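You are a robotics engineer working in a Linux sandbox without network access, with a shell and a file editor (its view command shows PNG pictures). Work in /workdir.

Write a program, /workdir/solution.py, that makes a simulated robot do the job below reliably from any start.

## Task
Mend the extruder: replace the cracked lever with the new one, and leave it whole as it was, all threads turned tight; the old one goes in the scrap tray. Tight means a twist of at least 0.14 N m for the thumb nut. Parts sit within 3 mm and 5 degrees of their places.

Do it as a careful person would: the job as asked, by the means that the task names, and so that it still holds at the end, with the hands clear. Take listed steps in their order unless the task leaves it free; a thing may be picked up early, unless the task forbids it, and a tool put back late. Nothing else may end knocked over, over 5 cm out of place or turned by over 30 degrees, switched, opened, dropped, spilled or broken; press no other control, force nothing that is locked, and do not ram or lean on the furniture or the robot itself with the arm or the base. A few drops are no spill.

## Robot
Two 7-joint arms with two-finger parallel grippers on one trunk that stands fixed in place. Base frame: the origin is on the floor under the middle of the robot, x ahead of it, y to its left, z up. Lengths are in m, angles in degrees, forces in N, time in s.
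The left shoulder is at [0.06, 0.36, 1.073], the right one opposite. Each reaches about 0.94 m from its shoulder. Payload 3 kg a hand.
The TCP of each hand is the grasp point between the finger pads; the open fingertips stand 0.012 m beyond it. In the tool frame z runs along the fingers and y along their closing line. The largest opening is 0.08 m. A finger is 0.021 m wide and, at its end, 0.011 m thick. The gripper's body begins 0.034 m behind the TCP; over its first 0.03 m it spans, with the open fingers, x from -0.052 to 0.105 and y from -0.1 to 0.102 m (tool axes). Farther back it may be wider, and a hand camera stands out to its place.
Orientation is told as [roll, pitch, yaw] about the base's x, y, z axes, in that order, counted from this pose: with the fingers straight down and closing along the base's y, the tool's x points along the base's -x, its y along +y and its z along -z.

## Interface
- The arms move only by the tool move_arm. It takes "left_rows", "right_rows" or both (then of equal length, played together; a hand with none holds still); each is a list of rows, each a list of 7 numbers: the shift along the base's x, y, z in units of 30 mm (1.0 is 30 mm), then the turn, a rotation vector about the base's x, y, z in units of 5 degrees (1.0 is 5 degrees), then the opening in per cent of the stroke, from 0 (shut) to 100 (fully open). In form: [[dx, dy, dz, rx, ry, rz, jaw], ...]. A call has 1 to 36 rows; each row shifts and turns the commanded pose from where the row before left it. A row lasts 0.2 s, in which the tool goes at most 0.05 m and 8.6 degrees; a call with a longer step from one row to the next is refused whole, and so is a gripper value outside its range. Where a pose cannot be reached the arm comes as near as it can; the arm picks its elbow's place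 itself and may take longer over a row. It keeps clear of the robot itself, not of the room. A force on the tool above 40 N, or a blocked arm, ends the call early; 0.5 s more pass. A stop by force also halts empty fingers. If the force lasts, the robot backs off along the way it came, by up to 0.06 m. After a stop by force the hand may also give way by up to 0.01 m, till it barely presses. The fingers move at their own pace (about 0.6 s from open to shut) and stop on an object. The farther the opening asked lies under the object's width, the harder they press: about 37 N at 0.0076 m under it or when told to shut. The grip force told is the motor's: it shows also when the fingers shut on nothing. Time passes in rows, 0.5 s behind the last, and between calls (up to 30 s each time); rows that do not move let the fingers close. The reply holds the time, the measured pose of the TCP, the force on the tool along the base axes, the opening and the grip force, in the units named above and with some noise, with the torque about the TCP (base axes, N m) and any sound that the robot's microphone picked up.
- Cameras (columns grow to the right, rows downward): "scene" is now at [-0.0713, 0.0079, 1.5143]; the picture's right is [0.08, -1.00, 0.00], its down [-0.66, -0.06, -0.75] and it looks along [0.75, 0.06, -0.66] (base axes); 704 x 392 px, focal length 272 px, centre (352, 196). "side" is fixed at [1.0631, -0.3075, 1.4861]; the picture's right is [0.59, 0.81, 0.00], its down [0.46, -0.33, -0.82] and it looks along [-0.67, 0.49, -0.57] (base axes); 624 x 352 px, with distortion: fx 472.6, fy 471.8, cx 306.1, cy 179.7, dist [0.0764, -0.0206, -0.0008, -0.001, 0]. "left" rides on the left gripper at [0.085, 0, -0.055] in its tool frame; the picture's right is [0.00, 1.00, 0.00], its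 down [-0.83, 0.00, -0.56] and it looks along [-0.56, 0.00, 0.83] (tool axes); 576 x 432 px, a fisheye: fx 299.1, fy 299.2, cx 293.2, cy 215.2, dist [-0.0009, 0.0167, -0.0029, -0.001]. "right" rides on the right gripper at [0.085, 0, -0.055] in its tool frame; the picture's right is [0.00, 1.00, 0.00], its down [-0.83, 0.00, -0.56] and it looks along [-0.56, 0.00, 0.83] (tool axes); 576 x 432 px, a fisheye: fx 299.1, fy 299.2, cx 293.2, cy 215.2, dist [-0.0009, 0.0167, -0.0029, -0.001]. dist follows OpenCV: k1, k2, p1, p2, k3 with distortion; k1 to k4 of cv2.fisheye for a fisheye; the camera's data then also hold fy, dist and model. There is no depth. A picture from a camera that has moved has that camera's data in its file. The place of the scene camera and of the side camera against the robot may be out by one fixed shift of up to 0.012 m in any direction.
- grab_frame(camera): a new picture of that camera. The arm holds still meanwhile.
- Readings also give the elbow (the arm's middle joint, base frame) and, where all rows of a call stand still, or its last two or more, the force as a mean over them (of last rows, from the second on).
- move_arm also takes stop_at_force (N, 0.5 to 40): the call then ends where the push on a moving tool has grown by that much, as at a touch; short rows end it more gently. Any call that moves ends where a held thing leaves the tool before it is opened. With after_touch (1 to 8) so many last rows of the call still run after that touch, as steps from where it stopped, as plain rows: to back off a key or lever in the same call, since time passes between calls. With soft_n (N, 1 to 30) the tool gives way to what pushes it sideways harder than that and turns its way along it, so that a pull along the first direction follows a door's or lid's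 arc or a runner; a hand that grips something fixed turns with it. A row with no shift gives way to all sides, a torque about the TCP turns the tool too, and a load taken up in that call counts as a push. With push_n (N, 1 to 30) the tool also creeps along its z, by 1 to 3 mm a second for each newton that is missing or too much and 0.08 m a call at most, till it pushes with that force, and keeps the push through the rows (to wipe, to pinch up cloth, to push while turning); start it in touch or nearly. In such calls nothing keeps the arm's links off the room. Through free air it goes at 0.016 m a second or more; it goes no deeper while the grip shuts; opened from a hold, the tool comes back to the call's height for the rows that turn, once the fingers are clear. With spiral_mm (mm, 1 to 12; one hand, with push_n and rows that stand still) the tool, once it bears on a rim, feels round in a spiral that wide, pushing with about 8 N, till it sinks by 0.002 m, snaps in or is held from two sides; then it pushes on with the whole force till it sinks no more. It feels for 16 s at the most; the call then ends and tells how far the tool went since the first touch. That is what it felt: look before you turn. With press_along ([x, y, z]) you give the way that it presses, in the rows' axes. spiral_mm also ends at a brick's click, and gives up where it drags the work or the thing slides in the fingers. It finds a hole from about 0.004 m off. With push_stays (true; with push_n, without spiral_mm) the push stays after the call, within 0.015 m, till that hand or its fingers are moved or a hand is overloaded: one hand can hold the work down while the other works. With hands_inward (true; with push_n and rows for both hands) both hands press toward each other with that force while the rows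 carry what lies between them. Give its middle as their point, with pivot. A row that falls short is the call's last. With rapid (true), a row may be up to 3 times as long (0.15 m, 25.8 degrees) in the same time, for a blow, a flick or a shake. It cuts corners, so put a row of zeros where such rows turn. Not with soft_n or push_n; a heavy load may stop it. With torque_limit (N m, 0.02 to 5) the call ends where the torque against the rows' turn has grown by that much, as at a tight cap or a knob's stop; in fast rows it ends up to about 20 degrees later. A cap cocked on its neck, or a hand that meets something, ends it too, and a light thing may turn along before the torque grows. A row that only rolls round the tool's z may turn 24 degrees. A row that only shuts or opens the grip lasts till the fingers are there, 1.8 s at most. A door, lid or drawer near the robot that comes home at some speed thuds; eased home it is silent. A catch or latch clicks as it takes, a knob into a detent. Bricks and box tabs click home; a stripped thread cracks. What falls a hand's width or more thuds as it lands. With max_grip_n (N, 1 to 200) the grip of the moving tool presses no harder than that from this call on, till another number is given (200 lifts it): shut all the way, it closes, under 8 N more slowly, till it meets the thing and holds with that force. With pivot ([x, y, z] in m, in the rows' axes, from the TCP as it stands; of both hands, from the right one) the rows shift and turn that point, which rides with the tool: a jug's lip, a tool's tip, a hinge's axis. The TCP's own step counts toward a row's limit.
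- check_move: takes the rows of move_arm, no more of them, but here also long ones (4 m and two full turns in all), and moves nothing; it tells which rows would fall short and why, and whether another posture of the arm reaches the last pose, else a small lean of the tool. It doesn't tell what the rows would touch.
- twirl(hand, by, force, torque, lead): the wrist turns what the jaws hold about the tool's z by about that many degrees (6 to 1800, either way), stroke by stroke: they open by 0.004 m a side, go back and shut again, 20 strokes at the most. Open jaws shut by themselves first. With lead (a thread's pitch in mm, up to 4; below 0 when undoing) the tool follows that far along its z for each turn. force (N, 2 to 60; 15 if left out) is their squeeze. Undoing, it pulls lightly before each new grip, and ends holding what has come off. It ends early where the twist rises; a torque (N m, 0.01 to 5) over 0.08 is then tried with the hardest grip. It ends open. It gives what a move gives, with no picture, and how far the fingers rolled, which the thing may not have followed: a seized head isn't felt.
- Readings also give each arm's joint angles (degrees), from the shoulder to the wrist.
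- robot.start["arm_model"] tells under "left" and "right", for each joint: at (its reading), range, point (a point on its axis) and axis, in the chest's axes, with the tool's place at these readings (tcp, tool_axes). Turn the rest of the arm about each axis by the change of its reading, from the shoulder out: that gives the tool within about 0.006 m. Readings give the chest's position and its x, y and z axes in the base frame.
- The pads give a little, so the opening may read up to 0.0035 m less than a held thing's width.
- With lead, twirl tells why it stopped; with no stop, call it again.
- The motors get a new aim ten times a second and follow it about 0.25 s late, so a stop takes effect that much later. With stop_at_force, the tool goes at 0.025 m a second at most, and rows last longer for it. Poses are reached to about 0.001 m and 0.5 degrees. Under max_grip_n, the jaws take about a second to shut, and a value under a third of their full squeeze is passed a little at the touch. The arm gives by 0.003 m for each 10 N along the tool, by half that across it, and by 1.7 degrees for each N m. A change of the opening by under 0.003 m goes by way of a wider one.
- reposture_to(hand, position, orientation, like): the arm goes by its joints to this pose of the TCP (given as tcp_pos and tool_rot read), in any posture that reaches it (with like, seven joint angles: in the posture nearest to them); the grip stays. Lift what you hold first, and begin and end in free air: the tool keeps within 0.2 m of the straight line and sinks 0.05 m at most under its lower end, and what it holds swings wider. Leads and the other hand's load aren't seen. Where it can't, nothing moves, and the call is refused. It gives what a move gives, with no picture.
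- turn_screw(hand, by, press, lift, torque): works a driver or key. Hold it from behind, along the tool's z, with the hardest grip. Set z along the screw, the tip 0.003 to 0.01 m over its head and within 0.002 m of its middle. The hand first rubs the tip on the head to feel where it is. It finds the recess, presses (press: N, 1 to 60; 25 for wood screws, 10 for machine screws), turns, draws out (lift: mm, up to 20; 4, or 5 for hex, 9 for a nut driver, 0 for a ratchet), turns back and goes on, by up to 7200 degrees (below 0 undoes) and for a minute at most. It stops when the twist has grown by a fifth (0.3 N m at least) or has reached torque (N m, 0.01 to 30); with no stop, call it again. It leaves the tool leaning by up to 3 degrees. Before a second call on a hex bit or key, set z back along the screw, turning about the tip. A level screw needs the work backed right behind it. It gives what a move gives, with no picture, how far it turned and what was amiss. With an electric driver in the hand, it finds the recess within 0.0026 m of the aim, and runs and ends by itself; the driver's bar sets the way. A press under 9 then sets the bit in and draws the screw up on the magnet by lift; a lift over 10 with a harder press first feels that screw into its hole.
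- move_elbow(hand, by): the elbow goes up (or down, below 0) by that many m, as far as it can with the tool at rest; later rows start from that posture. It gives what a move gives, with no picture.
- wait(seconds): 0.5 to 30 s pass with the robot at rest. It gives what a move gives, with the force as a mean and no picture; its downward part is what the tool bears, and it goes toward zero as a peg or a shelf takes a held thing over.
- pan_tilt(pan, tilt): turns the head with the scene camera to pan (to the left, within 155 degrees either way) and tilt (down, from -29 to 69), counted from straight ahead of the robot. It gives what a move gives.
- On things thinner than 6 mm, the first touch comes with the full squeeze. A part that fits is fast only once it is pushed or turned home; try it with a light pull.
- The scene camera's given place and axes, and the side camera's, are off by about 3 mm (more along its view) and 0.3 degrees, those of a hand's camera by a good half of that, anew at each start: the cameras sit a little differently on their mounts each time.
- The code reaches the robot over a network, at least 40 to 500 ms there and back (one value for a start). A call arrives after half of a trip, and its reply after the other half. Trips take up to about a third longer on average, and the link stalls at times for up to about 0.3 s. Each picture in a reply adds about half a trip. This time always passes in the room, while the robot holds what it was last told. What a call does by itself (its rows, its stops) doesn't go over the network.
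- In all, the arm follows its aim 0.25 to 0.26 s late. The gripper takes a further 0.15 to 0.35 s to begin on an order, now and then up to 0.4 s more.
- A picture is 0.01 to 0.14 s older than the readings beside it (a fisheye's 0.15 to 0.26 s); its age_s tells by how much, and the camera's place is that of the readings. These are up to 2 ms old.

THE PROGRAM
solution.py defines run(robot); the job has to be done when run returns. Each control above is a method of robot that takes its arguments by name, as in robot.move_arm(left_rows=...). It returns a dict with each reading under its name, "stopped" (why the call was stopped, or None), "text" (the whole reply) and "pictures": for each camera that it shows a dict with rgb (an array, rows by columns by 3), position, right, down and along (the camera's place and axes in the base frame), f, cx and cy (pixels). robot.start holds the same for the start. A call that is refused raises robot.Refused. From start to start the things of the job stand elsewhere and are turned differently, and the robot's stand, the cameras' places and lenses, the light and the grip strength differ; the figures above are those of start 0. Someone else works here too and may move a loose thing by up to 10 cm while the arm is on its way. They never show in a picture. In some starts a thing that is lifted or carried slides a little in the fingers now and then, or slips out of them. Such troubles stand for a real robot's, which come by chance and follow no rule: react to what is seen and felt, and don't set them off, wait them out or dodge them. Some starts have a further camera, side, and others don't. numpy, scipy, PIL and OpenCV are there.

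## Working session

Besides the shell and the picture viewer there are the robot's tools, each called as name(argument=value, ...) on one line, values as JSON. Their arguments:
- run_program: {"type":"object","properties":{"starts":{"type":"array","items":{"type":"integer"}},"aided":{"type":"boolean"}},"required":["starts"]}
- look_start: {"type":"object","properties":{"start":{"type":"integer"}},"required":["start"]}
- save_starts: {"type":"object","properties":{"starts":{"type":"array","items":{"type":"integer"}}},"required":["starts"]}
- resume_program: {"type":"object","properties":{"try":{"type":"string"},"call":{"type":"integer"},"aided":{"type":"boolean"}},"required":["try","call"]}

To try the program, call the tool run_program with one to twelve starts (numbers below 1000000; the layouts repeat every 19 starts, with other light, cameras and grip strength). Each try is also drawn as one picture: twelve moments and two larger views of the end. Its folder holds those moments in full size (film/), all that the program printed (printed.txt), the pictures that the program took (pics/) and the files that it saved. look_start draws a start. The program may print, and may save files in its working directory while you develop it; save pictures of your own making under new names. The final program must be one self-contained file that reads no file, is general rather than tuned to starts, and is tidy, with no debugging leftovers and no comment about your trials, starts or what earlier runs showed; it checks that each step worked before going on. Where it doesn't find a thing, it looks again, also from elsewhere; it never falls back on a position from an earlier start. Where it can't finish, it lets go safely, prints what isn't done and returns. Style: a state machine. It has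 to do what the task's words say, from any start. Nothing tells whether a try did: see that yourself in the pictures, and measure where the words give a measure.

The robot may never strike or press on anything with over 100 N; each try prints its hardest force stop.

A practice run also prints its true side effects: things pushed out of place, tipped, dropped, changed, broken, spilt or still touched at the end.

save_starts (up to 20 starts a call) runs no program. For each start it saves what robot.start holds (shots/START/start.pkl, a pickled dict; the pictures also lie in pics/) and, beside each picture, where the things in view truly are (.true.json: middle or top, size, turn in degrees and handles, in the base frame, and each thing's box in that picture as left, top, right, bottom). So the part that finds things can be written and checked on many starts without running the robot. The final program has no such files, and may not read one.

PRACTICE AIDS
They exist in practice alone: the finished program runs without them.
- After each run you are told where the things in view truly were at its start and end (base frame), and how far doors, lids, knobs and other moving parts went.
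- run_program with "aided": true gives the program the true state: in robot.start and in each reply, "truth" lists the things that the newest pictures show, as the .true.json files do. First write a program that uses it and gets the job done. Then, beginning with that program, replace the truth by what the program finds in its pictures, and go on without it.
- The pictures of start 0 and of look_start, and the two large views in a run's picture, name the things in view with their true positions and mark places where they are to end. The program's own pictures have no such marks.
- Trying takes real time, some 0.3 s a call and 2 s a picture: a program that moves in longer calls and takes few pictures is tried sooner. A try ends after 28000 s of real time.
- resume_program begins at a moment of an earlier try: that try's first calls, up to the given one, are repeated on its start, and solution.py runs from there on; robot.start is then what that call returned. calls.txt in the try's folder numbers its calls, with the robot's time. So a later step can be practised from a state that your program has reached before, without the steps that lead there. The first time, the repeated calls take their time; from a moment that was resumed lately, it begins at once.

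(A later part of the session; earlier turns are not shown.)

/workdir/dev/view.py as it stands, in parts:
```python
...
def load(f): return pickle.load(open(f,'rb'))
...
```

```bash
cd /workdir; cat dev/lib.py dev/base2.py dev/e6.py dev/t1.py dev/t3.py dev/lay.py
```

```text
import glob,pickle,sys,os
sys.path.insert(0,'/workdir/dev')
for f in sorted(glob.glob('/workdir/src/*.py')):
    exec(compile(open(f).read(),f,'exec'))
from view import load,montage
np.set_printoptions(precision=3,suppress=True,linewidth=170)
class FakeArm:
    def __init__(s): s.mount=np.eye(4)
CAM_IN_TOOL=np.eye(4); CAM_IN_TOOL[:3]=np.c_[[0,1,0],[-0.8268,0,-0.5625],[-0.5625,0,0.8268],[0.085,0,-0.055]]
CAM_IN_TOOL[:3,:3]=Rotation.from_matrix(CAM_IN_TOOL[:3,:3]).as_matrix()
def pic(f,arm):
    d=load(f); T=np.eye(4); T[:3,:3]=d['R']; T[:3,3]=d['tcp']; arm.tool=T; arm.gap=d.get('gap',0.08)
    p=Picture(d,arm); p.name=os.path.basename(f)[:-4]; return p
def draw(p,items,scene,reach=3,sc=3,crop=True):
    im=cv2.resize(p.rgb[:,:,::-1].astype(np.uint8),None,fx=sc,fy=sc,interpolation=cv2.INTER_CUBIC); allp=[]
    def px(r): return (p.pixels(r)+0.5)*sc-0.5
    for shape,place in items:
        for piece,h,pts,rays,ac in visible_edges(p,shape,place,scene):
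            for q in px(rays): cv2.circle(im,tuple(np.round(q*4).astype(int)),4,(255,0,0),-1,cv2.LINE_AA,2); allp.append(q)
        ed=measure_edges(p,shape,place,scene,reach); pts,pl=ed[:2]; v=inverse(p.camera)@place
        r=unit(apply(v,pts)); m=misses(v,ed)
        for q,e in zip(px(r-(m*PIXEL)[:,None]*pl),m): cv2.circle(im,tuple(np.round(q*4).astype(int)),4,(255,0,255) if abs(e)<1 else (0,0,255),-1,cv2.LINE_AA,2)
    if crop and allp:
        a=np.maximum(np.min(allp,0)-15*sc,0).astype(int); b=(np.max(allp,0)+15*sc).astype(int); im=im[a[1]:b[1],a[0]:b[0]].copy()
    cv2.putText(im,getattr(p,'name',''),(5,18),0,0.6,(255,0,255),2)
    return im
def rect(p,place,z,x0,x1,y0,y1,res=0.125):
    u,v=np.meshgrid(np.arange(x0,x1,res),np.arange(y1,y0,-res))
    return p.sample(p.rgb,apply(inverse(p.camera)@place,np.stack([u,v,u*0+z],-1)*MM))
def gridded(im,x0,x1,y0,y1,res=0.125,step=5,tag=''):
    im=np.ascontiguousarray(np.clip(im,0,255).astype(np.uint8)[:,:,::-1])
    for x in range(int(math.ceil(x0/step))*step,int(x1),step):
        for y in range(int(math.ceil(y0/step))*step,int(y1),step):
            cv2.drawMarker(im,(int(round((x-x0)/res)),int(round((y1-y)/res))),(255,0,255),cv2.MARKER_CROSS,5 if x%10 or y%10 else 9,1)
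            if x==int(math.ceil(x0/step))*step and y%10==0: cv2.putText(im,str(y),(0,int((y1-y)/res)-3),0,0.45,(255,255,0),1)
        if x%10==0: cv2.putText(im,str(x),(int((x-x0)/res)-8,12),0,0.45,(255,255,0),1)
    cv2.putText(im,tag,(30,32),0,0.6,(255,0,255),2)
    return im
def run8():
    arm=FakeArm(); arm.mount=pose(np.array([0.68,1.58,-0.36])*MM,[0.07,-0.063,0.065]); E=flat(0.6664,0.0834,0.9,-135)@flat(0.00022,-0.00034,0.0002,-0.1)
    return arm,E,lambda *ns:[pic(glob.glob(f'runs/008_start0/g_{n:02d}*.pkl')[0],arm) for n in ns]

def stats(P,items,scene):
    S=collections.defaultdict(list)
    for p in P:
        for k,(s,pl) in enumerate(items):
            for j,piece in enumerate(s):
                ed=measure_edges(p,[piece],pl,scene,3); a=ed.points; v=inverse(p.camera)@pl; m=misses(v,ed)
                for q,e,d in zip(a,m,np.linalg.norm(apply(v,a),axis=1)):
                    h=[i for i,(x,y,r) in enumerate(piece.holes) if abs(np.hypot(q[0]-x,q[1]-y)-r)<1e-5]
                    S[(k,j,'hole%d'%h[0] if h else 'top' if q[2]>piece.z1-1e-6 else 'bot' if q[2]<piece.z0+1e-6 else 'vert')].append((e,e*PIXEL*d*1000))
    for k in sorted(S): print('  ',k,len(S[k]),'px %.2f +- %.2f  mm %.2f'%(np.median(S[k],0)[0],np.std(S[k],0)[0],np.median(S[k],0)[1]))
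def six(T): return np.r_[T[:3,3]*1000,Rotation.from_matrix(T[:3,:3]).as_rotvec(degrees=True)].round(2)
import math, pickle
import numpy as np, cv2
from scipy.spatial.transform import Rotation as Rot
np.set_printoptions(precision=4,suppress=True)
R0=np.diag([-1.,1.,-1.])
SH={'right':np.array([0.06,-0.36]),'left':np.array([0.06,0.36])}
def Rz(a): return Rot.from_euler('z',a,degrees=True).as_matrix()
def Rv(v): return Rot.from_rotvec(np.array(v,float),degrees=True).as_matrix()
def wrap(a): return (a+180)%360-180
class H:
    def __init__(s,robot,side): s.robot=robot; s.side=side; s.r=robot.start; s.jaw=100; s.n=0
    def g(s,k): return s.r[s.side+'_'+k]
    @property
    def p(s): return np.array(s.g('tcp_pos'))
    @property
    def R(s): return Rot.from_euler('xyz',s.g('tool_rot'),degrees=True).as_matrix()@R0
    def az(s,p): d=p[:2]-SH[s.side]; return math.degrees(math.atan2(d[1],d[0]))
    def att(s):
        z=s.R[:,2]; ax=np.cross([0,0,-1.],z); n=np.linalg.norm(ax)
        tilt=ax/max(n,1e-9)*math.degrees(math.atan2(n,-z[2]))
        M=Rv(-tilt)@s.R@R0; y=math.degrees(math.atan2(M[1,0],M[0,0])); j=s.g('joint angles')[6]
        est=s.az(s.p)+(j if s.side=='left' else -j)
        return est+wrap(y-est),tilt
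    def rows(s,rows,**k):
        s.r=s.robot.move_arm(**{s.side+'_rows':[list(map(float,x)) for x in rows]},**k); return s.r
    def to(s,p=None,yaw=None,tilt=(0,0,0),jaw=None,step=0.04,turn=8.3,hold=0,**k):
        if jaw is not None: s.jaw=jaw
        y0,t0=s.att(); d=np.zeros(3) if p is None else np.array(p)-s.p
        dy=0 if yaw is None else yaw-y0; dt=np.array(tilt,float)-t0
        n=max(1,math.ceil(np.linalg.norm(d)/step),math.ceil(math.hypot(dy,np.linalg.norm(dt))*1.03/turn))
        rows=[]; Rp=s.R
        for i in range(1,n+1):
            Rn=Rv(t0+dt*i/n)@Rz(y0+dy*i/n)@R0
            rows.append([*(d/n/0.03),*(Rot.from_matrix(Rn@Rp.T).as_rotvec(degrees=True)/5),s.jaw]); Rp=Rn
        rows+=[[0]*6+[s.jaw]]*hold
        while rows:
            s.rows(rows[:36],**k); rows=rows[36:]
            if s.r['stopped']: break
    def settle(s,p,yaw,tol=0.0004):
        for k in range(4):
            if k and np.linalg.norm(s.p[:2]-p[:2])<tol: break
            s.to(p,yaw,hold=1)
    def show(s,tag,*names):
        r=s.r
        print(tag,r['time_s'],s.p,s.g('tool_rot'),'F',r.get(s.side+'_mean force',s.g('wrist_force')),'T',s.g('torque'),'gap',s.g('finger_gap'),s.g('gripper_force'),'j7',s.g('joint angles')[6],(r['stopped'] or '')[:90],
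          [l for l in r['text'].split('\n') if not l.startswith(('left','right_','chest','head','time_s','stopped')) or 'reach' in l],
          [(t['name'],t['centre'],t['yaw'],t['tilt']) for t in r.get('truth',[]) if t['name'] in names])
    def grab(s,tag):
        s.r=s.robot.wait(seconds=0.5)
        r=s.robot.grab_frame(camera=s.side)
        pic=dict(r['pictures'][s.side]); pic.update(tcp=s.p,R=s.R,truth=r.get('truth'),gap=s.g('finger_gap'),joints=s.g('joint angles'),side=s.side)
        pickle.dump(pic,open(f'g_{s.n:02d}_{tag}.pkl','wb')); s.n+=1
def thing(r,name): return [x for x in r['truth'] if x['name']==name and 'centre' in x]
Z=lambda jaw:[0,0,0,0,0,0,jaw]
roll=lambda deg,jaw,m=12:[[0,0,0,0,0,deg/m/5,jaw]]*m
dz=lambda d,jaw:[0,0,d/0.03,0,0,0,jaw]
def run(robot):
    a=H(robot,'left')
    c=np.array([0.6664,0.0834,0])
    E=lambda u,v,z: np.array([*(c+Rz(-135)@[u,v,0])[:2],z])
    def views(tag,yaws,z=1.015,ahead=0.02,centre=None):
        for y in yaws:
            a.to((E(0,0,z) if centre is None else np.array([*centre[:2],z]))+Rz(y)@[ahead,0,0],y,jaw=100); a.grab(f'{tag}{y}')
    def put(s,zc,yaw,*names):
        a.to([*s[:2],1.03],yaw); a.to([*s[:2],zc+0.006],yaw)
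        a.to([*s[:2],zc-0.01],yaw,stop_at_force=3,step=0.003); a.show('down')
        a.jaw=45; a.rows([Z(45)]); a.show('put',*names)
    def undo(n):
        y0=a.az(n)-189; y0=45+36*round((y0-45)/36)
        a.to(n+[0,0,0.03],y0,jaw=40); a.settle(n,y0); a.grab('nutat')
        for k in range(9):
            a.rows([Z(0)]*4+[dz(0.002,0)]+roll(288,0)+[Z(0)]*2); a.show('turned','thumb nut')
            if a.r['left_mean force'][2]>-1.8:
                a.rows([dz(0.003,0),Z(0),Z(0)]); a.show('pull')
                if a.r['left_mean force'][2]>-2.5: break
                a.rows([dz(-0.003,0)])
            a.rows([dz(-0.0014,36),Z(36),Z(36),Z(36)]+roll(-288,36))
        a.jaw=0; a.to(a.p+[0,0,0.02]); a.grab('nutheld')
    views('closed',(70,0,-70,-135,-200))
    a.to(E(0,0,1.03),-135,tilt=Rz(-135)@[25,0,0]); a.grab('closedtiltA')
    a.to(E(0,0,1.03),-135,tilt=Rz(-135)@[-25,0,0]); a.grab('closedtiltB')
    a.to(E(0,0,1.03),-135,tilt=Rz(-135)@[0,20,0]); a.grab('closedtiltC')
    a.to(E(0,0,1.10),-135); a.grab('closedhigh')
    spots=[E(-0.12,-0.045,0),E(-0.12,0.02,0)]; studs=[E(-0.03,-0.016,0.987),E(0.03,-0.016,0.987)]
    for n,s in zip(studs,spots):
        undo(n); put(s,0.913,-135,'thumb nut'); a.grab('nutput'); a.to([*s[:2],0.945],-135); a.grab('nuttable'); a.to([*s[:2],1.03],-135)
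    views('nonuts',(-135,-45,45))
    a.to(E(0,0.016,1.02),45,jaw=35); a.settle(E(0,0.016,0.987),45)
    a.jaw=0; a.rows([Z(0)]); a.show('rib','extruder cover'); a.grab('ribheld'); rib=a.p
    a.to(a.p+[0,0,0.03],step=0.005,stop_at_force=15); a.show('lift','extruder cover'); a.grab('coverlift')
    if a.r['stopped']: return
    cs=E(-0.19,0.0,0); put(cs,0.920,45,'extruder cover'); csp=a.p; a.grab('coverput'); a.to([*cs[:2],0.96],45,jaw=100); a.grab('covertable'); a.to([*cs[:2],1.03],45)
    views('open',(-135,-45,45),1.0)
    g=E(0.038,0.0145,0.968)
    a.to(g+[0,0,0.03],45,jaw=25); a.settle(g+[0,0,0.012],45); a.to(g,45,stop_at_force=5); a.show('atlever'); a.grab('atlever')
    a.jaw=0; a.rows([Z(0)]); a.show('grip','cracked lever'); a.grab('oldheld'); g=a.p
    for k in range(4):
        a.to(a.p+[0,0,0.005],45,step=0.002,stop_at_force=10,hold=2); a.show('lift','cracked lever')
    a.grab('oldlift'); a.to(a.p+[0,0,0.03],45)
    tray=np.array([0.617,-0.061,0])+Rz(-132)@[0.02,0,0]
    put(tray,0.918,48,'cracked lever'); a.to([*tray[:2],1.03],48); a.grab('tray')
    views('empty',(-135,-45,45),1.0)
    lv=np.array([0.526,-0.016,0]); ly=-168
    piv=lv+Rz(ly)@[-0.0385,0.0025,0]; gl=piv+Rz(ly)@[0.059,0,0]
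    a.to([*gl[:2],1.03],12); views('new',(-60,60,12),0.96,0.03,lv)
    a.to([*gl[:2],0.94],12,jaw=30); a.grab('newover'); a.settle(np.array([*gl[:2],0.914]),12); a.grab('newat')
    a.jaw=0; a.rows([Z(0)]); a.show('grip','new lever'); a.to([*gl[:2],0.93],12); a.grab('newheld'); a.to([*gl[:2],1.02],12)
    a.to(g+[0,0,0.05],45); a.to(g+[0,0,0.022],45); a.settle(g+[0,0,0.016],45); a.show('hover','new lever'); a.grab('newhover')
    for z in (0.013,0.011,0.009,0.006,0.003,0.0):
        a.to(g+[0,0,z],45,step=0.001,stop_at_force=4,hold=2); a.show('in','new lever')
    a.grab('newin'); a.jaw=25; a.rows([Z(25)]); a.to(g+[0,0,0.04],45); a.show('out','new lever'); a.grab('newdone')
    a.to([*cs[:2],1.03],45,jaw=35); a.to(csp+[0,0,0.02],45); a.settle(csp,45); a.jaw=0; a.rows([Z(0)]); a.show('grip','extruder cover')
    a.to([*cs[:2],1.03],45); a.to(rib+[0,0,0.04],45); a.to(rib+[0,0,0.02],45); a.settle(rib+[0,0,0.014],45); a.grab('coverhover')
    for z in (0.011,0.008,0.005,0.002,-0.002):
        a.to(rib+[0,0,z],45,step=0.001,stop_at_force=4,hold=2); a.show('in','extruder cover')
    a.jaw=35; a.rows([Z(35)]); a.to(rib+[0,0,0.04],45); a.show('out','extruder cover'); a.grab('coverdone')
exec(open('dev/lib.py').read())
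import time,collections
def calib(files,E0,tool=False):
    arm=FakeArm(); P=[pic(f,arm) for f in files]
    if tool:
        for p in P: p.told=p.tool@CAM_IN_TOOL
    def build(v):
        mount=pose(v[:3]*0.002,v[3:6]*0.3); E=E0@flat(v[6]*0.005,v[7]*0.005,v[8]*0.005,v[9]*3)
        items=[(FRAME,E),(COVER,E@flat(v[10]*0.0005,v[11]*0.0005,0.067,v[12]*0.5))]+[(NUT,E@flat(x*MM,y*MM,0.073)) for x,y in STUDS]
        return mount,E,items
    v=np.zeros(13)
    for reach in (8,4,2,2):
        arm.mount,E,items=build(v); scene=items+[(lever_shape('yellow'),E@flat(PIVOT[0]*MM,PIVOT[1]*MM,0.054))]
        M=[[measure_edges(p,s,pl,scene,reach) for s,pl in items] for p in P]
        def res(v):
            m,E,items=build(v)
            return np.concatenate([misses(inverse(p.told@m)@pl,a,b) for p,mm in zip(P,M) for (s,pl),(a,b,n) in zip(items,mm)])
        v=settle_values(res,v,reach/4); r=res(v)
    print(len(r),sum(n for mm in M for a,b,n in mm),'med %.3f'%np.median(abs(r)),'mount mm',v[:3]*2,'deg',v[3:6]*0.3,'E',v[6:9]*5,'%.2f'%(v[9]*3),'cover',v[10:]*0.5)
    arm.mount,E,items=build(v)
    return arm,E,items,scene,P
def stats(P,items,scene):
    S=collections.defaultdict(list)
    for p in P:
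        for k,(s,pl) in enumerate(items):
            for j,piece in enumerate(s):
                a,b,n=measure_edges(p,[piece],pl,scene,3); v=inverse(p.camera)@pl; m=misses(v,a,b)
                for q,e,d in zip(a,m,np.linalg.norm(apply(v,a),axis=1)):
                    h=[i for i,(x,y,r) in enumerate(piece.holes) if abs(np.hypot(q[0]-x,q[1]-y)-r)<1e-5]
                    S[(k,j,'hole%d'%h[0] if h else 'top' if q[2]>piece.z1-1e-6 else 'bot' if q[2]<piece.z0+1e-6 else 'vert')].append((e,e*PIXEL*d*1000))
    for k in sorted(S): print('  ',k,len(S[k]),'px %.2f +- %.2f  mm %.2f'%(np.median(S[k],0)[0],np.std(S[k],0)[0],np.median(S[k],0)[1]))
if __name__=='__main__':
    F=sorted(glob.glob('runs/008_start0/g_0[0-8]*.pkl')); E0=flat(0.6664,0.0834,0.9,-135)
    calib(F,E0,True); calib(F[:5],E0);calib([F[i] for i in (0,2,5,6)],E0); calib([F[i] for i in (1,4,7,8)],E0)
    arm,E,items,scene,P=calib(F,E0); stats(P,items,scene)
    F=sorted(glob.glob('runs/003_start2/g_*.pkl')); E0=flat(0.631,-0.093,0.9,-135)
    calib(F,E0,True); arm,E,items,scene,P=calib(F,E0); stats(P,items,scene)
exec(open('dev/lib.py').read())
import time
from lay import things
NEW=lever_shape('orange'); OLD=lever_shape('yellow')
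CLOSED=[(FRAME,np.eye(4)),(COVER,flat(0,0,0.067)),(OLD,flat(PIVOT[0]*MM,PIVOT[1]*MM,0.054))]+[(NUT,flat(x*MM,y*MM,0.073)) for x,y in STUDS]
def search(p,shape,colour,area,height,rolls,yaws,count,scene):
    out=[]
    for patch in patches(p,colour,Sheet((*p.camera[:2,3],0.9+height),0.4,0.002),area,scene)[:4]:
        for roll in rolls:
            at=lying(shape,roll)
            for pl in likely_places(p,colour,[(shape,at)],patch,0.9,yaws,scene,count):
                q,s=fit([p],shape,pl@at,scene,(5,5,0.3,0,0,8),reaches=(5,3,2))
                out.append((s,roll,q))
    return sorted(out,key=lambda e:-e[0])
def rep(tag,o,shape):
    print('   ',tag,[ '%.2f r%d %s %.1f'%(s,r,np.round(apply(q,middle_of(shape)),4)[:2].tolist(),yaw_of(q)) for s,r,q in o[:4]])
if __name__=='__main__':
    arm,E,get=run8()
    for p in get(3,8,12,16,19,23,26,30,33,34,35,36,37,43):
        print(p.name,[(t['name'],t['centre'][:2],t['yaw'],t['tilt']) for t in p.data['truth'] if t['name'] in('new lever','thumb nut','extruder cover','scrap tray','cracked lever') and 'centre' in t]); t=time.time()
        scene=[(FRAME,E)]+([(COVER,E@flat(0,0,0.067))] if int(p.name[2:4])<21 else [])
        rep('new',search(p,NEW,'orange',1050e-6,0.012,(0,180,-90),range(0,360,10),2,scene),NEW)
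        rep('old',search(p,OLD,'yellow',1050e-6,0.012,(0,180,-90),range(0,360,10),2,scene),OLD)
        rep('nut',search(p,NUT,'grey',300e-6,0.012,(0,),(0,18),2,scene),NUT)
        rep('cov',search(p,COVER,'green',4300e-6,0.006,(0,),range(0,360,10),2,scene),COVER)
        rep('tray',search(p,TRAY,'red',9000e-6,0.015,(0,),range(0,180,10),1,scene),TRAY); print('   ',time.time()-t)
import json,glob,numpy as np,math
def things(i):
    out={}
    for f in glob.glob(f'shots/{i}/pics/*.true.json'):
        for t in json.load(open(f))['things']:
            if 'centre' in t: out[(t['name'],tuple(t['centre']))]=t
    return list(out.values())
if __name__=='__main__':
  for i in range(19):
    T=things(i); c=np.array([t for t in T if t['name']=='extruder cover'][0]['centre'][:2]); s=''
    M=np.array([[-1,-1],[1,-1]])/2**.5
    for n in ('new lever','scrap tray'):
        for t in T:
            if t['name']==n:
                p=np.array(t['centre'][:2]); s+=f" | {n} uv {np.round(M@(p-c),3)} rel {(t['yaw']+135+180)%360-180:.0f} dL {np.hypot(*(p-[.06,.36])):.2f} dR {np.hypot(*(p-[.06,-.36])):.2f}"
    print(i,c,f"dL {np.hypot(*(c-[.06,.36])):.2f} dR {np.hypot(*(c-[.06,-.36])):.2f}",s)
```

```bash
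cd /workdir; python3 dev/lay.py; cat dev/view.py dev/t5.py; ls shots/0 shots/0/pics; ls runs/008_start0; python3 - <<'E'
import pickle,json
s=pickle.load(open('shots/0/start.pkl','rb'))
for k,v in s.items():
    if k=='pictures':
        for c,p in v.items(): print(c,{a:(b if a!='rgb' else b.shape) for a,b in p.items()})
    else: print(k,v if k!='text' else v[:200])
print(open('shots/0/pics/000_scene.true.json').read()[:3000])
E
```

```text
0 [0.666 0.083] dL 0.67 dR 0.75  | new lever uv [ 0.169 -0.029] rel -33 dL 0.60 dR 0.58 | scrap tray uv [0.136 0.067] rel 3 dL 0.70 dR 0.63
1 [0.631 0.048] dL 0.65 dR 0.70  | new lever uv [ 0.093 -0.023] rel 43 dL 0.61 dR 0.61 | scrap tray uv [0.079 0.133] rel 7 dL 0.76 dR 0.66
2 [ 0.631 -0.093] dL 0.73 dR 0.63  | new lever uv [-0.159 -0.035] rel 69 dL 0.73 dR 0.77 | scrap tray uv [0.094 0.083] rel -34 dL 0.81 dR 0.58
3 [0.595 0.013] dL 0.64 dR 0.65  | new lever uv [ 0.127 -0.052] rel -2 dL 0.57 dR 0.52 | scrap tray uv [0.125 0.062] rel -145 dL 0.69 dR 0.55
4 [ 0.631 -0.023] dL 0.69 dR 0.66  | new lever uv [ 0.097 -0.037] rel -116 dL 0.64 dR 0.56 | scrap tray uv [0.083 0.124] rel -1 dL 0.80 dR 0.63
5 [0.737 0.013] dL 0.76 dR 0.77  | new lever uv [-0.093  0.041] rel -62 dL 0.83 dR 0.87 | scrap tray uv [0.083 0.128] rel -7 dL 0.87 dR 0.74
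6 [ 0.595 -0.058] dL 0.68 dR 0.61  | new lever uv [ 0.156 -0.025] rel 91 dL 0.65 dR 0.46 | scrap tray uv [0.071 0.081] rel -3 dL 0.75 dR 0.58
7 [0.631 0.119] dL 0.62 dR 0.75  | new lever uv [-0.006  0.107] rel 92 dL 0.72 dR 0.77 | scrap tray uv [0.131 0.012] rel 126 dL 0.60 dR 0.62
8 [0.666 0.084] dL 0.67 dR 0.75  | new lever uv [ 0.16  -0.001] rel 133 dL 0.63 dR 0.59
9 [0.631 0.048] dL 0.65 dR 0.70  | new lever uv [-0.013 -0.086] rel 27 dL 0.57 dR 0.71 | scrap tray uv [0.081 0.092] rel -8 dL 0.72 dR 0.65
10 [0.701 0.048] dL 0.71 dR 0.76  | new lever uv [-0.141 -0.016] rel 135 dL 0.76 dR 0.90 | scrap tray uv [0.051 0.105] rel -173 dL 0.80 dR 0.74
11 [0.595 0.013] dL 0.64 dR 0.65  | new lever uv [-0.087 -0.008] rel 91 dL 0.65 dR 0.74 | scrap tray uv [0.123 0.014] rel -142 dL 0.64 dR 0.53
12 [ 0.56  -0.023] dL 0.63 dR 0.60  | new lever uv [-0.129 -0.004] rel -170 dL 0.66 dR 0.73 | scrap tray uv [0.13  0.117] rel -4 dL 0.74 dR 0.52
13 [0.701 0.048] dL 0.71 dR 0.76  | new lever uv [-0.059 -0.08 ] rel 169 dL 0.66 dR 0.80 | scrap tray uv [0.112 0.108] rel -118 dL 0.79 dR 0.69
14 [0.595 0.013] dL 0.64 dR 0.65  | new lever uv [-0.132 -0.025] rel 166 dL 0.65 dR 0.78 | scrap tray uv [0.093 0.12 ] rel 18 dL 0.74 dR 0.60
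15 [0.631 0.119] dL 0.62 dR 0.75  | new lever uv [ 0.146 -0.03 ] rel 55 dL 0.55 dR 0.60 | scrap tray uv [0.081 0.111] rel 133 dL 0.70 dR 0.68
16 [0.701 0.048] dL 0.71 dR 0.76  | new lever uv [ 0.18  -0.009] rel -130 dL 0.67 dR 0.58 | scrap tray uv [0.139 0.105] rel 7 dL 0.78 dR 0.66
17 [ 0.631 -0.023] dL 0.69 dR 0.66  | new lever uv [ 0.071 -0.074] rel -136 dL 0.60 dR 0.58 | scrap tray uv [0.124 0.078] rel 11 dL 0.75 dR 0.57
18 [0.56  0.048] dL 0.59 dR 0.65  | new lever uv [ 0.111 -0.05 ] rel 117 dL 0.52 dR 0.53 | scrap tray uv [0.085 0.106] rel 4 dL 0.68 dR 0.58
import sys,pickle,cv2,numpy as np
def load(f): return pickle.load(open(f,'rb'))
def montage(ims,out,cols=2):
    h=max(i.shape[0] for i in ims); w=max(i.shape[1] for i in ims)
    ims=[cv2.copyMakeBorder(i,0,h-i.shape[0],0,w-i.shape[1],cv2.BORDER_CONSTANT) for i in ims]
    while len(ims)%cols: ims.append(ims[0]*0)
    cv2.imwrite(out,np.vstack([np.hstack(ims[i:i+cols]) for i in range(0,len(ims),cols)]))
if __name__=='__main__':
    out=sys.argv[1]; x0,y0,x1,y1,sc,cols=map(float,sys.argv[2].split(','))
    ims=[]
    for f in sys.argv[3:]:
        im=load(f)['rgb'][:,:,::-1] if f.endswith('pkl') else cv2.imread(f)
        im=cv2.resize(im[int(y0):int(y1),int(x0):int(x1)],None,fx=sc,fy=sc,interpolation=cv2.INTER_CUBIC)
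        cv2.putText(im,f.split('/')[-1][:-4],(5,18),0,0.6,(255,0,255),2); ims.append(im)
    montage(ims,out,int(cols))
exec(open('dev/t3.py').read().split("if __name__")[0])
arm,E,get=run8(); ims=[]
D=np.eye(4); D[:3,:3]=FINGERS_DOWN
rng=np.random.default_rng(0)
for n,shape,grip,scene in ((10,NUT,flat(0,0,0.014)@D,[(FRAME,E),(COVER,E@flat(0,0,0.067))]),(14,NUT,flat(0,0,0.014)@D,[(FRAME,E),(COVER,E@flat(0,0,0.067))]),
   (20,COVER,flat(0,0.014,0.020,180)@D,[(FRAME,E)]),(21,COVER,flat(0,0.014,0.020,180)@D,[(FRAME,E)]),(22,COVER,flat(0,0.014,0.020,180)@D,[(FRAME,E)]),(43,COVER,flat(0,0.014,0.020,180)@D,[(FRAME,E)]),
   (28,OLD,flat(0.059,0,0.019,180)@D,[(FRAME,E)]),(29,OLD,flat(0.059,0,0.019,180)@D,[(FRAME,E)])):
    p=get(n)[0]; G=p.tool@inverse(grip); print(p.name)
    q,s=fit([p],shape,G,scene,(3,0.3,0.5,0.3,0.5,0.5),p.tool); print('  tight',six(inverse(p.tool)@q@grip),'%.2f'%s)
    for k in range(4):
        d=pose(rng.normal(size=3)*[0.0015,0,0.0015],[0,rng.normal()*3,0]) if k else np.eye(4)
        q,s=fit([p],shape,p.tool@d@inverse(grip),scene,(4,0.3,4,0.5,6,0.7),p.tool,reaches=(10,6,3,2,2)); print('  loose',six(inverse(p.tool)@q@grip),'%.2f'%s,'from',six(d)[[0,2,4]])
        if k==0: ims.append(draw(p,[(shape,q)],scene+[(shape,q)],sc=7 if shape is NUT else 3))
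montage(ims,'v/a.png',4)
shots/0:
pics
start.pkl

shots/0/pics:
000_left.json
000_left.png
000_left.true.json
000_right.json
000_right.png
000_right.true.json
000_scene.json
000_scene.png
000_scene.true.json
000_side.json
000_side.png
000_side.true.json
calls.txt
film
film.png
g_00_closed70.pkl
g_01_closed0.pkl
g_02_closed-70.pkl
g_03_closed-135.pkl
g_04_closed-200.pkl
g_05_closedtiltA.pkl
g_06_closedtiltB.pkl
g_07_closedtiltC.pkl
g_08_closedhigh.pkl
g_09_nutat.pkl
g_10_nutheld.pkl
g_11_nutput.pkl
g_12_nuttable.pkl
g_13_nutat.pkl
g_14_nutheld.pkl
g_15_nutput.pkl
g_16_nuttable.pkl
g_17_nonuts-135.pkl
g_18_nonuts-45.pkl
g_19_nonuts45.pkl
g_20_ribheld.pkl
g_21_coverlift.pkl
g_22_coverput.pkl
g_23_covertable.pkl
g_24_open-135.pkl
g_25_open-45.pkl
g_26_open45.pkl
g_27_atlever.pkl
g_28_oldheld.pkl
g_29_oldlift.pkl
g_30_tray.pkl
g_31_empty-135.pkl
g_32_empty-45.pkl
g_33_empty45.pkl
g_34_new-60.pkl
g_35_new60.pkl
g_36_new12.pkl
g_37_newover.pkl
g_38_newat.pkl
g_39_newheld.pkl
g_40_newhover.pkl
g_41_newin.pkl
g_42_newdone.pkl
g_43_coverhover.pkl
g_44_coverdone.pkl
pics
printed.txt
solution.py
stopped None
text time_s: 0.0
left_tcp_pos: [0.5807, 0.3319, 1.1915]
left_tool_rot: [0.0, 0.0, 0.0]
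left_wrist_force: [-0.1, -0.3, 0.6]
left_torque: [0.03, 0.01, 0.02]
left_finger_gap: 0.0802
left_gripper_force: 0.1
le
time_s 0.0
left_tcp_pos [0.5807, 0.3319, 1.1915]
left_tool_rot [0.0, 0.0, 0.0]
left_wrist_force [-0.1, -0.3, 0.6]
left_torque [0.03, 0.01, 0.02]
left_finger_gap 0.0802
left_gripper_force 0.1
left_joint angles [0.2, -7.5, 2.7, 109.4, 0.4, 78.1, 2.8]
left_elbow [0.1022, 0.3529, 1.3997]
right_tcp_pos [0.5122, -0.1321, 1.1881]
right_tool_rot [0.0, 0.0, 0.0]
right_wrist_force [0.0, -0.2, 0.2]
right_torque [0.0, -0.01, 0.01]
right_finger_gap 0.0802
right_gripper_force 0.0
right_joint angles [21.0, -10.2, 5.3, 112.8, 1.0, 77.4, 26.0]
right_elbow [0.0801, -0.3452, 1.3958]
chest position [-0.0, 0.0001, 1.0729]
chest axes [[1.0, 0.0, 0.0], [0.0, 1.0, 0.0], [0.0, 0.0, 1.0]]
head pan, tilt [4.9, 41.4]
scene {'position': array([-0.0713,  0.0079,  1.5143]), 'right': array([ 0.0847, -0.9964,  0.    ]), 'down': array([-0.659 , -0.056 , -0.7501]), 'along': array([ 0.7474,  0.0636, -0.6614]), 'f': 272.1, 'cx': 352.0, 'cy': 196.0, 'age_s': 0.026, 'rgb': (392, 704, 3)}
right {'position': array([ 0.4269, -0.1315,  1.243 ]), 'right': array([-6.0e-04,  1.0e+00,  1.4e-03]), 'down': array([ 8.272e-01, -4.000e-04,  5.618e-01]), 'along': array([ 0.5618,  0.0015, -0.8272]), 'f': 299.1, 'cx': 293.2, 'cy': 215.2, 'fy': 299.2, 'dist': array([-0.0009,  0.0167, -0.0029, -0.001 ]), 'model': 'fisheye', 'age_s': 0.242, 'rgb': (432, 576, 3)}
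left {'position': array([0.4958, 0.3319, 1.2469]), 'right': array([-7.0e-04,  1.0e+00,  1.4e-03]), 'down': array([ 8.273e-01, -2.000e-04,  5.618e-01]), 'along': array([ 0.5618,  0.0015, -0.8273]), 'f': 299.1, 'cx': 293.2, 'cy': 215.2, 'fy': 299.2, 'dist': array([-0.0009,  0.0167, -0.0029, -0.001 ]), 'model': 'fisheye', 'age_s': 0.217, 'rgb': (432, 576, 3)}
side {'position': array([ 1.0631, -0.3075,  1.4861]), 'right': array([0.5886, 0.8084, 0.    ]), 'down': array([ 0.4577, -0.3332, -0.8243]), 'along': array([-0.6664,  0.4852, -0.5662]), 'f': 472.6, 'cx': 306.1, 'cy': 179.7, 'fy': 471.8, 'dist': array([ 0.0764, -0.0206, -0.0008, -0.001 ,  0.    ]), 'model': 'radial', 'age_s': 0.12, 'rgb': (352, 624, 3)}
arm_model {'left': {'at': [0.2, -7.49, 2.7, 109.38, 0.36, 78.1, 2.8], 'range': [[-164.0, 164.0], [-99.0, 99.0], [-164.0, 164.0], [6.0, 174.0], [-164.0, 164.0], [-33.0, 179.0], [-209.0, 119.0]], 'point': [[0.06, 0.36, 0.0], [0.06, 0.36, 0.0], [0.0188, 0.3601, 0.3133], [0.1005, 0.356, 0.324], [0.4928, 0.3363, 0.3256], [0.4928, 0.3363, 0.3256], [0.5807, 0.332, 0.2186]], 'axis': [[0.0, 0.0, -1.0], [0.0034, 1.0, 0.0], [0.1303, -0.0004, -0.9915], [0.0501, 0.9987, 0.0061], [-0.9773, 0.0477, 0.2062], [0.0488, 0.9988, 0.0], [0.0, 0.0, 1.0]], 'slides': [False, False, False, False, False, False, False], 'tcp': [0.5807, 0.332, 0.1186], 'tool_axes': [[-1.0, 0.0, 0.0], [0.0, 1.0, 0.0], [0.0, 0.0, -1.0]]}, 'right': {'at': [21.04, -10.18, 5.25, 112.75, 0.95, 77.39, 26.01], 'range': [[-164.0, 164.0], [-99.0, 99.0], [-164.0, 164.0], [6.0, 174.0], [-164.0, 164.0], [-33.0, 179.0], [-209.0, 119.0]], 'point': [[0.06, -0.36, 0.0], [0.06, -0.36, 0.0], [0.0079, -0.3801, 0.311], [0.0806, -0.344, 0.3255], [0.433, -0.1705, 0.3222], [0.433, -0.1705, 0.3222], [0.5121, -0.1319, 0.2152]], 'axis': [[0.0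, 0.0, 1.0], [-0.3591, 0.9333, 0.0], [-0.165, -0.0635, 0.9843], [-0.4417, 0.897, -0.0162], [0.877, 0.4279, -0.2183], [-0.4385, 0.8987, 0.0], [0.0, 0.0, -1.0]], 'slides': [False, False, False, False, False, False, False], 'tcp': [0.5121, -0.1319, 0.1152], 'tool_axes': [[-1.0, 0.0, 0.0], [0.0, 1.0, 0.0], [0.0, 0.0, -1.0]]}}
{"time_s": 0.0, "things": [{"name": "new lever", "centre": [0.526, -0.016, 0.906], "size": [0.091, 0.019, 0.012], "yaw": -168.0, "tilt": 0, "foot_top_z": [0.9, 0.912], "box": [371, 205, 380, 228]}, {"name": "extruder cover", "centre": [0.666, 0.083, 0.975], "size": [0.08, 0.056, 0.017], "yaw": -135.0, "tilt": 0, "foot_top_z": [0.967, 0.984], "box": [334, 163, 361, 180]}, {"name": "thumb nut", "centre": [0.676, 0.116, 0.979], "size": [0.021, 0.02, 0.012], "yaw": -135.0, "tilt": 0, "foot_top_z": [0.973, 0.985], "box": [335, 164, 341, 170]}, {"name": "thumb nut", "centre": [0.634, 0.074, 0.979], "size": [0.021, 0.02, 0.012], "yaw": -135.0, "tilt": 0, "foot_top_z": [0.973, 0.985], "box": [346, 172, 352, 178]}, {"name": "cracked lever", "centre": [0.663, 0.061, 0.96], "size": [0.091, 0.019, 0.012], "yaw": -135.0, "tilt": 0, "foot_top_z": [0.954, 0.966], "box": [347, 171, 364, 182]}, {"name": "scrap tray", "top": [0.617, -0.061, 0.904], "size": [0.114, 0.069], "yaw": -132.0}, {"name": "scrap tray", "centre": [0.617, -0.061, 0.911], "size": [0.12, 0.075, 0.022], "yaw": -132.0, "tilt": 0, "foot_top_z": [0.9, 0.922], "box": [369, 182, 409, 212]}, {"name": "cleaning cloth", "centre": [0.796, -0.191, 0.901], "corners": [[0.934, -0.192, 0.902], [0.799, -0.047, 0.901], [0.655, -0.182, 0.901], [0.791, -0.327, 0.901]], "top_z": 0.902, "box": [385, 150, 458, 193]}, {"name": "printed cube", "centre": [0.831, -0.032, 0.91], "size": [0.02, 0.02, 0.02], "yaw": 13.0, "tilt":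 0, "foot_top_z": [0.9, 0.92], "box": [378, 157, 384, 164]}]}
```

View /workdir/start0/pics/000_scene.png

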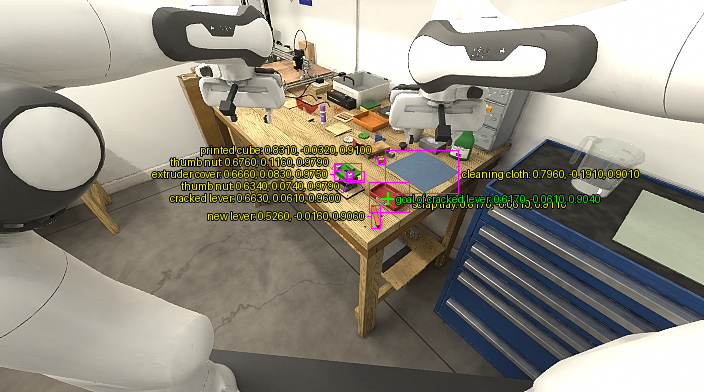

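```bash
cd /workdir; cat runs/008_start0/printed.txt | cut -c1-330 | head -120
```

```text
turned 45.0 [0.6762 0.1159 0.9872] [-0.3, -0.2, 81.3] F [-0.23, 2.82, -4.25] T [0.0, -0.06, 0.0] gap 0.0192 37.5 j7 119.2  [] [('thumb nut', [0.676, 0.116, 0.98], 153.0, 0), ('thumb nut', [0.634, 0.074, 0.979], -135.0, 0)]
turned 53.7 [0.676  0.1164 0.9878] [-0.3, 0.0, 81.8] F [1.96, 2.77, -3.84] T [0.03, 0.0, -0.01] gap 0.0191 36.7 j7 118.5  [] [('thumb nut', [0.676, 0.116, 0.98], 81.0, 0), ('thumb nut', [0.634, 0.074, 0.979], -135.0, 0)]
turned 62.5 [0.676  0.1161 0.9884] [-0.4, -0.2, 81.6] F [1.87, 2.39, -4.4] T [0.04, 0.03, -0.01] gap 0.019 37.0 j7 116.4  [] [('thumb nut', [0.676, 0.116, 0.981], 10.0, 0), ('thumb nut', [0.634, 0.074, 0.979], -135.0, 0)]
turned 71.0 [0.6759 0.1165 0.9898] [-0.1, -0.3, 81.6] F [2.29, 2.91, -2.98] T [0.06, 0.03, 0.05] gap 0.0189 36.9 j7 116.4  [] [('thumb nut', [0.676, 0.116, 0.982], -62.0, 0), ('thumb nut', [0.634, 0.074, 0.979], -135.0, 0)]
turned 79.6 [0.676  0.1157 0.9904] [-0.3, -0.2, 81.3] F [0.06, 0.08, 0.09] T [0.0, 0.0, -0.02] gap 0.0193 36.3 j7 116.3  [] [('thumb nut', [0.676, 0.116, 0.982], -134.0, 0), ('thumb nut', [0.634, 0.074, 0.979], -135.0, 0)]
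pull 80.8 [0.6761 0.1147 0.9933] [-0.2, -0.2, 81.3] F [-0.2, -0.02, 0.39] T [-0.01, 0.0, -0.01] gap 0.0193 37.1 j7 116.2  [] []
down 91.3 [0.7198 0.2003 0.9144] [0.0, 0.0, -135.2] F [0.0, 0.7, 0.2] T [-0.01, 0.05, 0.0] gap 0.0193 36.8 j7 -92.3 stopped in row 4 (left hand): the force on the tool changed by as much as was asked; the c [] []
put 92.5 [0.7198 0.2004 0.9144] [0.0, 0.0, -135.2] F [0.06, 0.02, 0.02] T [0.01, 0.01, 0.01] gap 0.0363 0.0 j7 -92.3  [] [('thumb nut', [0.72, 0.2, 0.906], 9.0, 0), ('thumb nut', [0.634, 0.074, 0.979], -135.0, 0)]
turned 107.2 [0.6337 0.0735 0.9873] [0.2, 0.0, 81.0] F [-0.56, -0.82, -4.9] T [-0.12, 0.02, 0.0] gap 0.0191 36.8 j7 118.9  [] [('thumb nut', [0.72, 0.2, 0.906], 9.0, 0), ('thumb nut', [0.634, 0.074, 0.98], 153.0, 0)]
turned 115.8 [0.6334 0.0731 0.9894] [0.0, -0.1, 81.4] F [-2.58, -3.02, -2.21] T [0.02, -0.05, 0.0] gap 0.0191 36.7 j7 119.1  [] [('thumb nut', [0.72, 0.2, 0.906], 9.0, 0), ('thumb nut', [0.634, 0.074, 0.98], 81.0, 0)]
turned 124.4 [0.6334 0.073  0.9892] [0.1, 0.0, 81.5] F [-2.85, -3.07, -3.54] T [0.07, -0.04, 0.0] gap 0.019 37.3 j7 118.8  [] [('thumb nut', [0.72, 0.2, 0.906], 9.0, 0), ('thumb nut', [0.634, 0.074, 0.981], 10.0, 0)]
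turned 133.1 [0.6335 0.073  0.9897] [0.2, 0.1, 81.2] F [-3.21, 0.54, -5.22] T [0.01, -0.04, 0.0] gap 0.019 37.4 j7 118.6  [] [('thumb nut', [0.72, 0.2, 0.906], 9.0, 0), ('thumb nut', [0.634, 0.074, 0.982], -63.0, 0)]
turned 141.5 [0.6346 0.0747 0.9932] [0.2, 0.1, 80.8] F [-0.86, -1.57, -1.51] T [0.01, -0.01, 0.01] gap 0.0193 37.2 j7 118.0  [] [('thumb nut', [0.72, 0.2, 0.906], 9.0, 0), ('thumb nut', [0.635, 0.076, 0.985], -135.0, 0)]
pull 142.7 [0.6343 0.0738 0.9959] [0.2, 0.1, 80.7] F [0.17, 0.16, -0.34] T [0.02, -0.03, 0.02] gap 0.0193 36.9 j7 118.0  [] []
down 153.3 [0.7658 0.1541 0.9147] [-0.1, -0.1, -135.2] F [0.2, -0.7, 1.0] T [0.04, 0.0, -0.01] gap 0.0193 36.9 j7 -96.1 stopped in row 4 (left hand): the force on the tool changed by as much as was asked; the c [] []
put 154.5 [0.7658 0.1541 0.9147] [-0.1, -0.1, -135.2] F [0.1, -0.06, 0.09] T [0.01, -0.01, -0.03] gap 0.036 0.1 j7 -96.1  [] [('thumb nut', [0.72, 0.2, 0.906], 9.0, 0), ('thumb nut', [0.765, 0.153, 0.906], 9.0, 0)]
rib 176.5 [0.6765 0.0727 0.9872] [-0.1, 0.3, 45.1] F [-0.86, 1.04, 0.38] T [0.04, 0.07, -0.02] gap 0.0108 36.8 j7 82.8  [] [('extruder cover', [0.667, 0.083, 0.976], -135.0, 1)]
lift 179.4 [0.6761 0.0711 1.0179] [-0.2, 0.3, 45.1] F [1.0, 0.4, -0.8] T [0.0, 0.03, 0.0] gap 0.0108 36.9 j7 82.0  [] [('extruder cover', [0.666, 0.081, 1.006], -135.0, 1)]
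down 184.9 [0.803  0.2193 0.9205] [0.1, 0.0, 45.0] F [0.4, 0.5, 0.0] T [-0.04, 0.02, -0.02] gap 0.0108 37.7 j7 67.6 stopped in row 5 (left hand): the force on the tool changed by as much as was asked; the c [] []
put 186.1 [0.803  0.2193 0.9205] [0.1, -0.1, 45.0] F [-0.02, -0.14, 0.04] T [0.0, -0.03, -0.01] gap 0.0355 0.1 j7 67.7  [] [('extruder cover', [0.793, 0.23, 0.908], -135.0, 0)]
atlever 212.4 [0.6501 0.0463 0.9729] [0.0, 0.0, 45.1] F [0.0, -0.2, 0.3] T [0.03, -0.04, 0.01] gap 0.0193 0.1 j7 85.2 stopped in row 1 (left hand): the force on the tool changed by as much as was asked; the c [] []
grip 214.7 [0.6502 0.0464 0.9729] [0.0, 0.0, 45.1] F [0.06, 0.16, 0.01] T [0.0, -0.01, 0.02] gap 0.0099 37.0 j7 85.1  [] [('cracked lever', [0.663, 0.061, 0.96], -135.0, 0)]
lift 217.5 [0.6499 0.0463 0.9781] [0.0, 0.0, 45.1] F [0.88, 1.59, -0.33] T [0.01, 0.0, 0.0] gap 0.0099 36.5 j7 85.1  [] [('cracked lever', [0.662, 0.061, 0.965], -135.0, 0)]
lift 219.1 [0.6499 0.046  0.9831] [0.0, 0.0, 45.1] F [0.66, 0.52, -0.05] T [-0.02, -0.01, -0.01] gap 0.0099 37.2 j7 84.8  [] [('cracked lever', [0.662, 0.061, 0.97], -135.0, 0)]
lift 220.7 [0.6499 0.046  0.988 ] [-0.1, 0.0, 44.5] F [-0.07, -0.23, -0.12] T [0.0, 0.0, 0.0] gap 0.0099 36.6 j7 84.2  [] [('cracked lever', [0.663, 0.061, 0.975], -136.0, 0)]
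lift 222.2 [0.6495 0.0461 0.993 ] [-0.1, 0.0, 45.0] F [0.11, 0.01, 0.26] T [0.03, -0.05, 0.02] gap 0.0099 37.2 j7 84.5  [] [('cracked lever', [0.662, 0.061, 0.98], -135.0, 0)]
down 231.9 [ 0.6213 -0.0234  1.0133] [0.2, 0.0, 46.7] F [0.0, 0.9, -0.2] T [-0.01, 0.0, -0.02] gap 0.0099 36.9 j7 115.9  ['left hand out of reach, approached as far as the arm can: row 4 (row 4: the arm would meet the other arm; short by 0.003 m and 0.0 degrees)'] []
put 233.1 [ 0.6213 -0.0234  1.0133] [0.2, 0.0, 46.7] F [0.04, -0.03, 0.22] T [0.0, 0.0, 0.0] gap 0.0357 0.1 j7 115.9  [] [('cracked lever', [0.626, 0.025, 0.909], 141.0, 154)]
grip 265.2 [0.5619 0.0136 1.0216] [0.0, 0.2, 21.3] F [0.16, -0.04, 0.04] T [0.0, -0.01, 0.0] gap 0.0 29.3 j7 95.5  [] [('new lever', [0.526, -0.016, 0.906], -168.0, 0)]
hover 273.0 [0.6501 0.0463 0.9879] [-0.2, -0.2, 45.0] F [-0.3, -0.3, -0.3] T [0.01, -0.01, 0.0] gap 0.0 28.2 j7 108.2  [] [('new lever', [0.526, -0.016, 0.906], -168.0, 0)]
in 275.8 [0.6503 0.0468 0.9856] [0.3, -0.1, 45.0] F [-0.26, 0.48, 0.08] T [0.0, 0.0, 0.0] gap 0.0 28.3 j7 108.1  [] [('new lever', [0.526, -0.016, 0.906], -168.0, 0)]
in 277.1 [0.6502 0.0469 0.9847] [-0.1, 0.2, 45.0] F [-0.26, -0.1, 0.1] T [0.0, 0.0, -0.02] gap 0.0 28.7 j7 108.1  [] [('new lever', [0.526, -0.016, 0.906], -168.0, 0)]
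in 278.7 [0.6493 0.0455 0.9819] [0.3, -0.1, 45.1] F [0.23, -0.31, -0.06] T [0.0, -0.02, -0.02] gap 0.0 28.3 j7 108.3  [] [('new lever', [0.526, -0.016, 0.906], -168.0, 0)]
in 280.5 [0.6504 0.0458 0.9783] [-0.5, -0.2, 45.1] F [0.0, 0.05, -0.2] T [-0.02, 0.01, -0.02] gap 0.0 29.2 j7 108.4  [] [('new lever', [0.526, -0.016, 0.906], -168.0, 0)]
in 282.1 [0.6505 0.0472 0.9763] [-0.1, 0.2, 44.6] F [-0.13, 0.04, 0.23] T [-0.01, -0.01, -0.02] gap 0.0 28.5 j7 107.7  [] [('new lever', [0.526, -0.016, 0.906], -168.0, 0)]
in 283.8 [0.6503 0.0467 0.9733] [0.3, -0.1, 45.0] F [-0.12, -0.06, -0.13] T [0.03, 0.01, 0.01] gap 0.0 28.7 j7 108.2  [] [('new lever', [0.526, -0.016, 0.906], -168.0, 0)]
out 287.1 [0.652  0.0447 1.0135] [0.3, -0.1, 45.0] F [0.6, 0.1, 0.2] T [0.02, 0.01, 0.02] gap 0.02 0.1 j7 107.3  [] [('new lever', [0.526, -0.016, 0.906], -168.0, 0)]
grip 297.1 [0.8031 0.2194 0.9206] [-0.5, 0.0, 45.1] F [-0.07, -0.13, -0.06] T [-0.01, -0.01, 0.01] gap 0.0107 37.1 j7 81.5  [] [('extruder cover', [0.793, 0.229, 0.909], -135.0, 0)]
in 305.6 [0.6764 0.0735 0.999 ] [-0.2, -0.1, 45.1] F [-0.02, 0.02, -0.32] T [-0.03, 0.02, -0.03] gap 0.0107 36.4 j7 103.8  [] [('extruder cover', [0.667, 0.084, 0.987], -135.0, 0)]
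in 307.4 [0.6766 0.0728 0.9943] [0.2, 0.3, 45.1] F [-0.41, 0.43, -0.39] T [0.04, 0.01, -0.04] gap 0.0107 37.1 j7 103.7  [] [('extruder cover', [0.667, 0.083, 0.982], -135.0, 1)]
in 308.9 [0.6763 0.0727 0.9932] [-0.2, -0.1, 45.0] F [-0.31, 0.16, -0.24] T [0.0, 0.0, -0.03] gap 0.0107 37.5 j7 104.0  [] [('extruder cover', [0.667, 0.083, 0.981], -135.0, 0)]
in 310.9 [0.6762 0.0729 0.9888] [-0.2, -0.1, 45.1] F [0.2, -0.02, -0.05] T [-0.01, -0.02, 0.02] gap 0.0107 36.6 j7 104.1  [] [('extruder cover', [0.666, 0.083, 0.977], -135.0, 0)]
in 312.5 [0.6765 0.0727 0.9877] [0.2, 0.1, 45.0] F [-0.3, 0.9, 0.7] T [-0.04, 0.03, -0.02] gap 0.0107 37.4 j7 103.9 stopped in row 5 (left hand): the force on the tool changed by as much as was asked; the c [] [('extruder cover', [0.667, 0.083, 0.976], -135.0, 1)]
out 314.4 [0.6759 0.0726 1.0256] [0.2, 0.1, 45.0] F [0.1, -0.7, -0.1] T [0.0, 0.02, -0.03] gap 0.0279 0.0 j7 102.9  [] [('extruder cover', [0.667, 0.083, 0.975], -135.0, 0)]
```

```bash
cd /workdir; python3 dev/view.py v/a.png 0,0,576,432,1,3 runs/008_start0/g_0[38]*.pkl runs/008_start0/g_12*.pkl runs/008_start0/g_23*.pkl runs/008_start0/g_2[67]*.pkl runs/008_start0/g_3[1]*.pkl runs/008_start0/g_43*.pkl runs/008_start0/g_09*.pkl
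```

```text
(no output)
```

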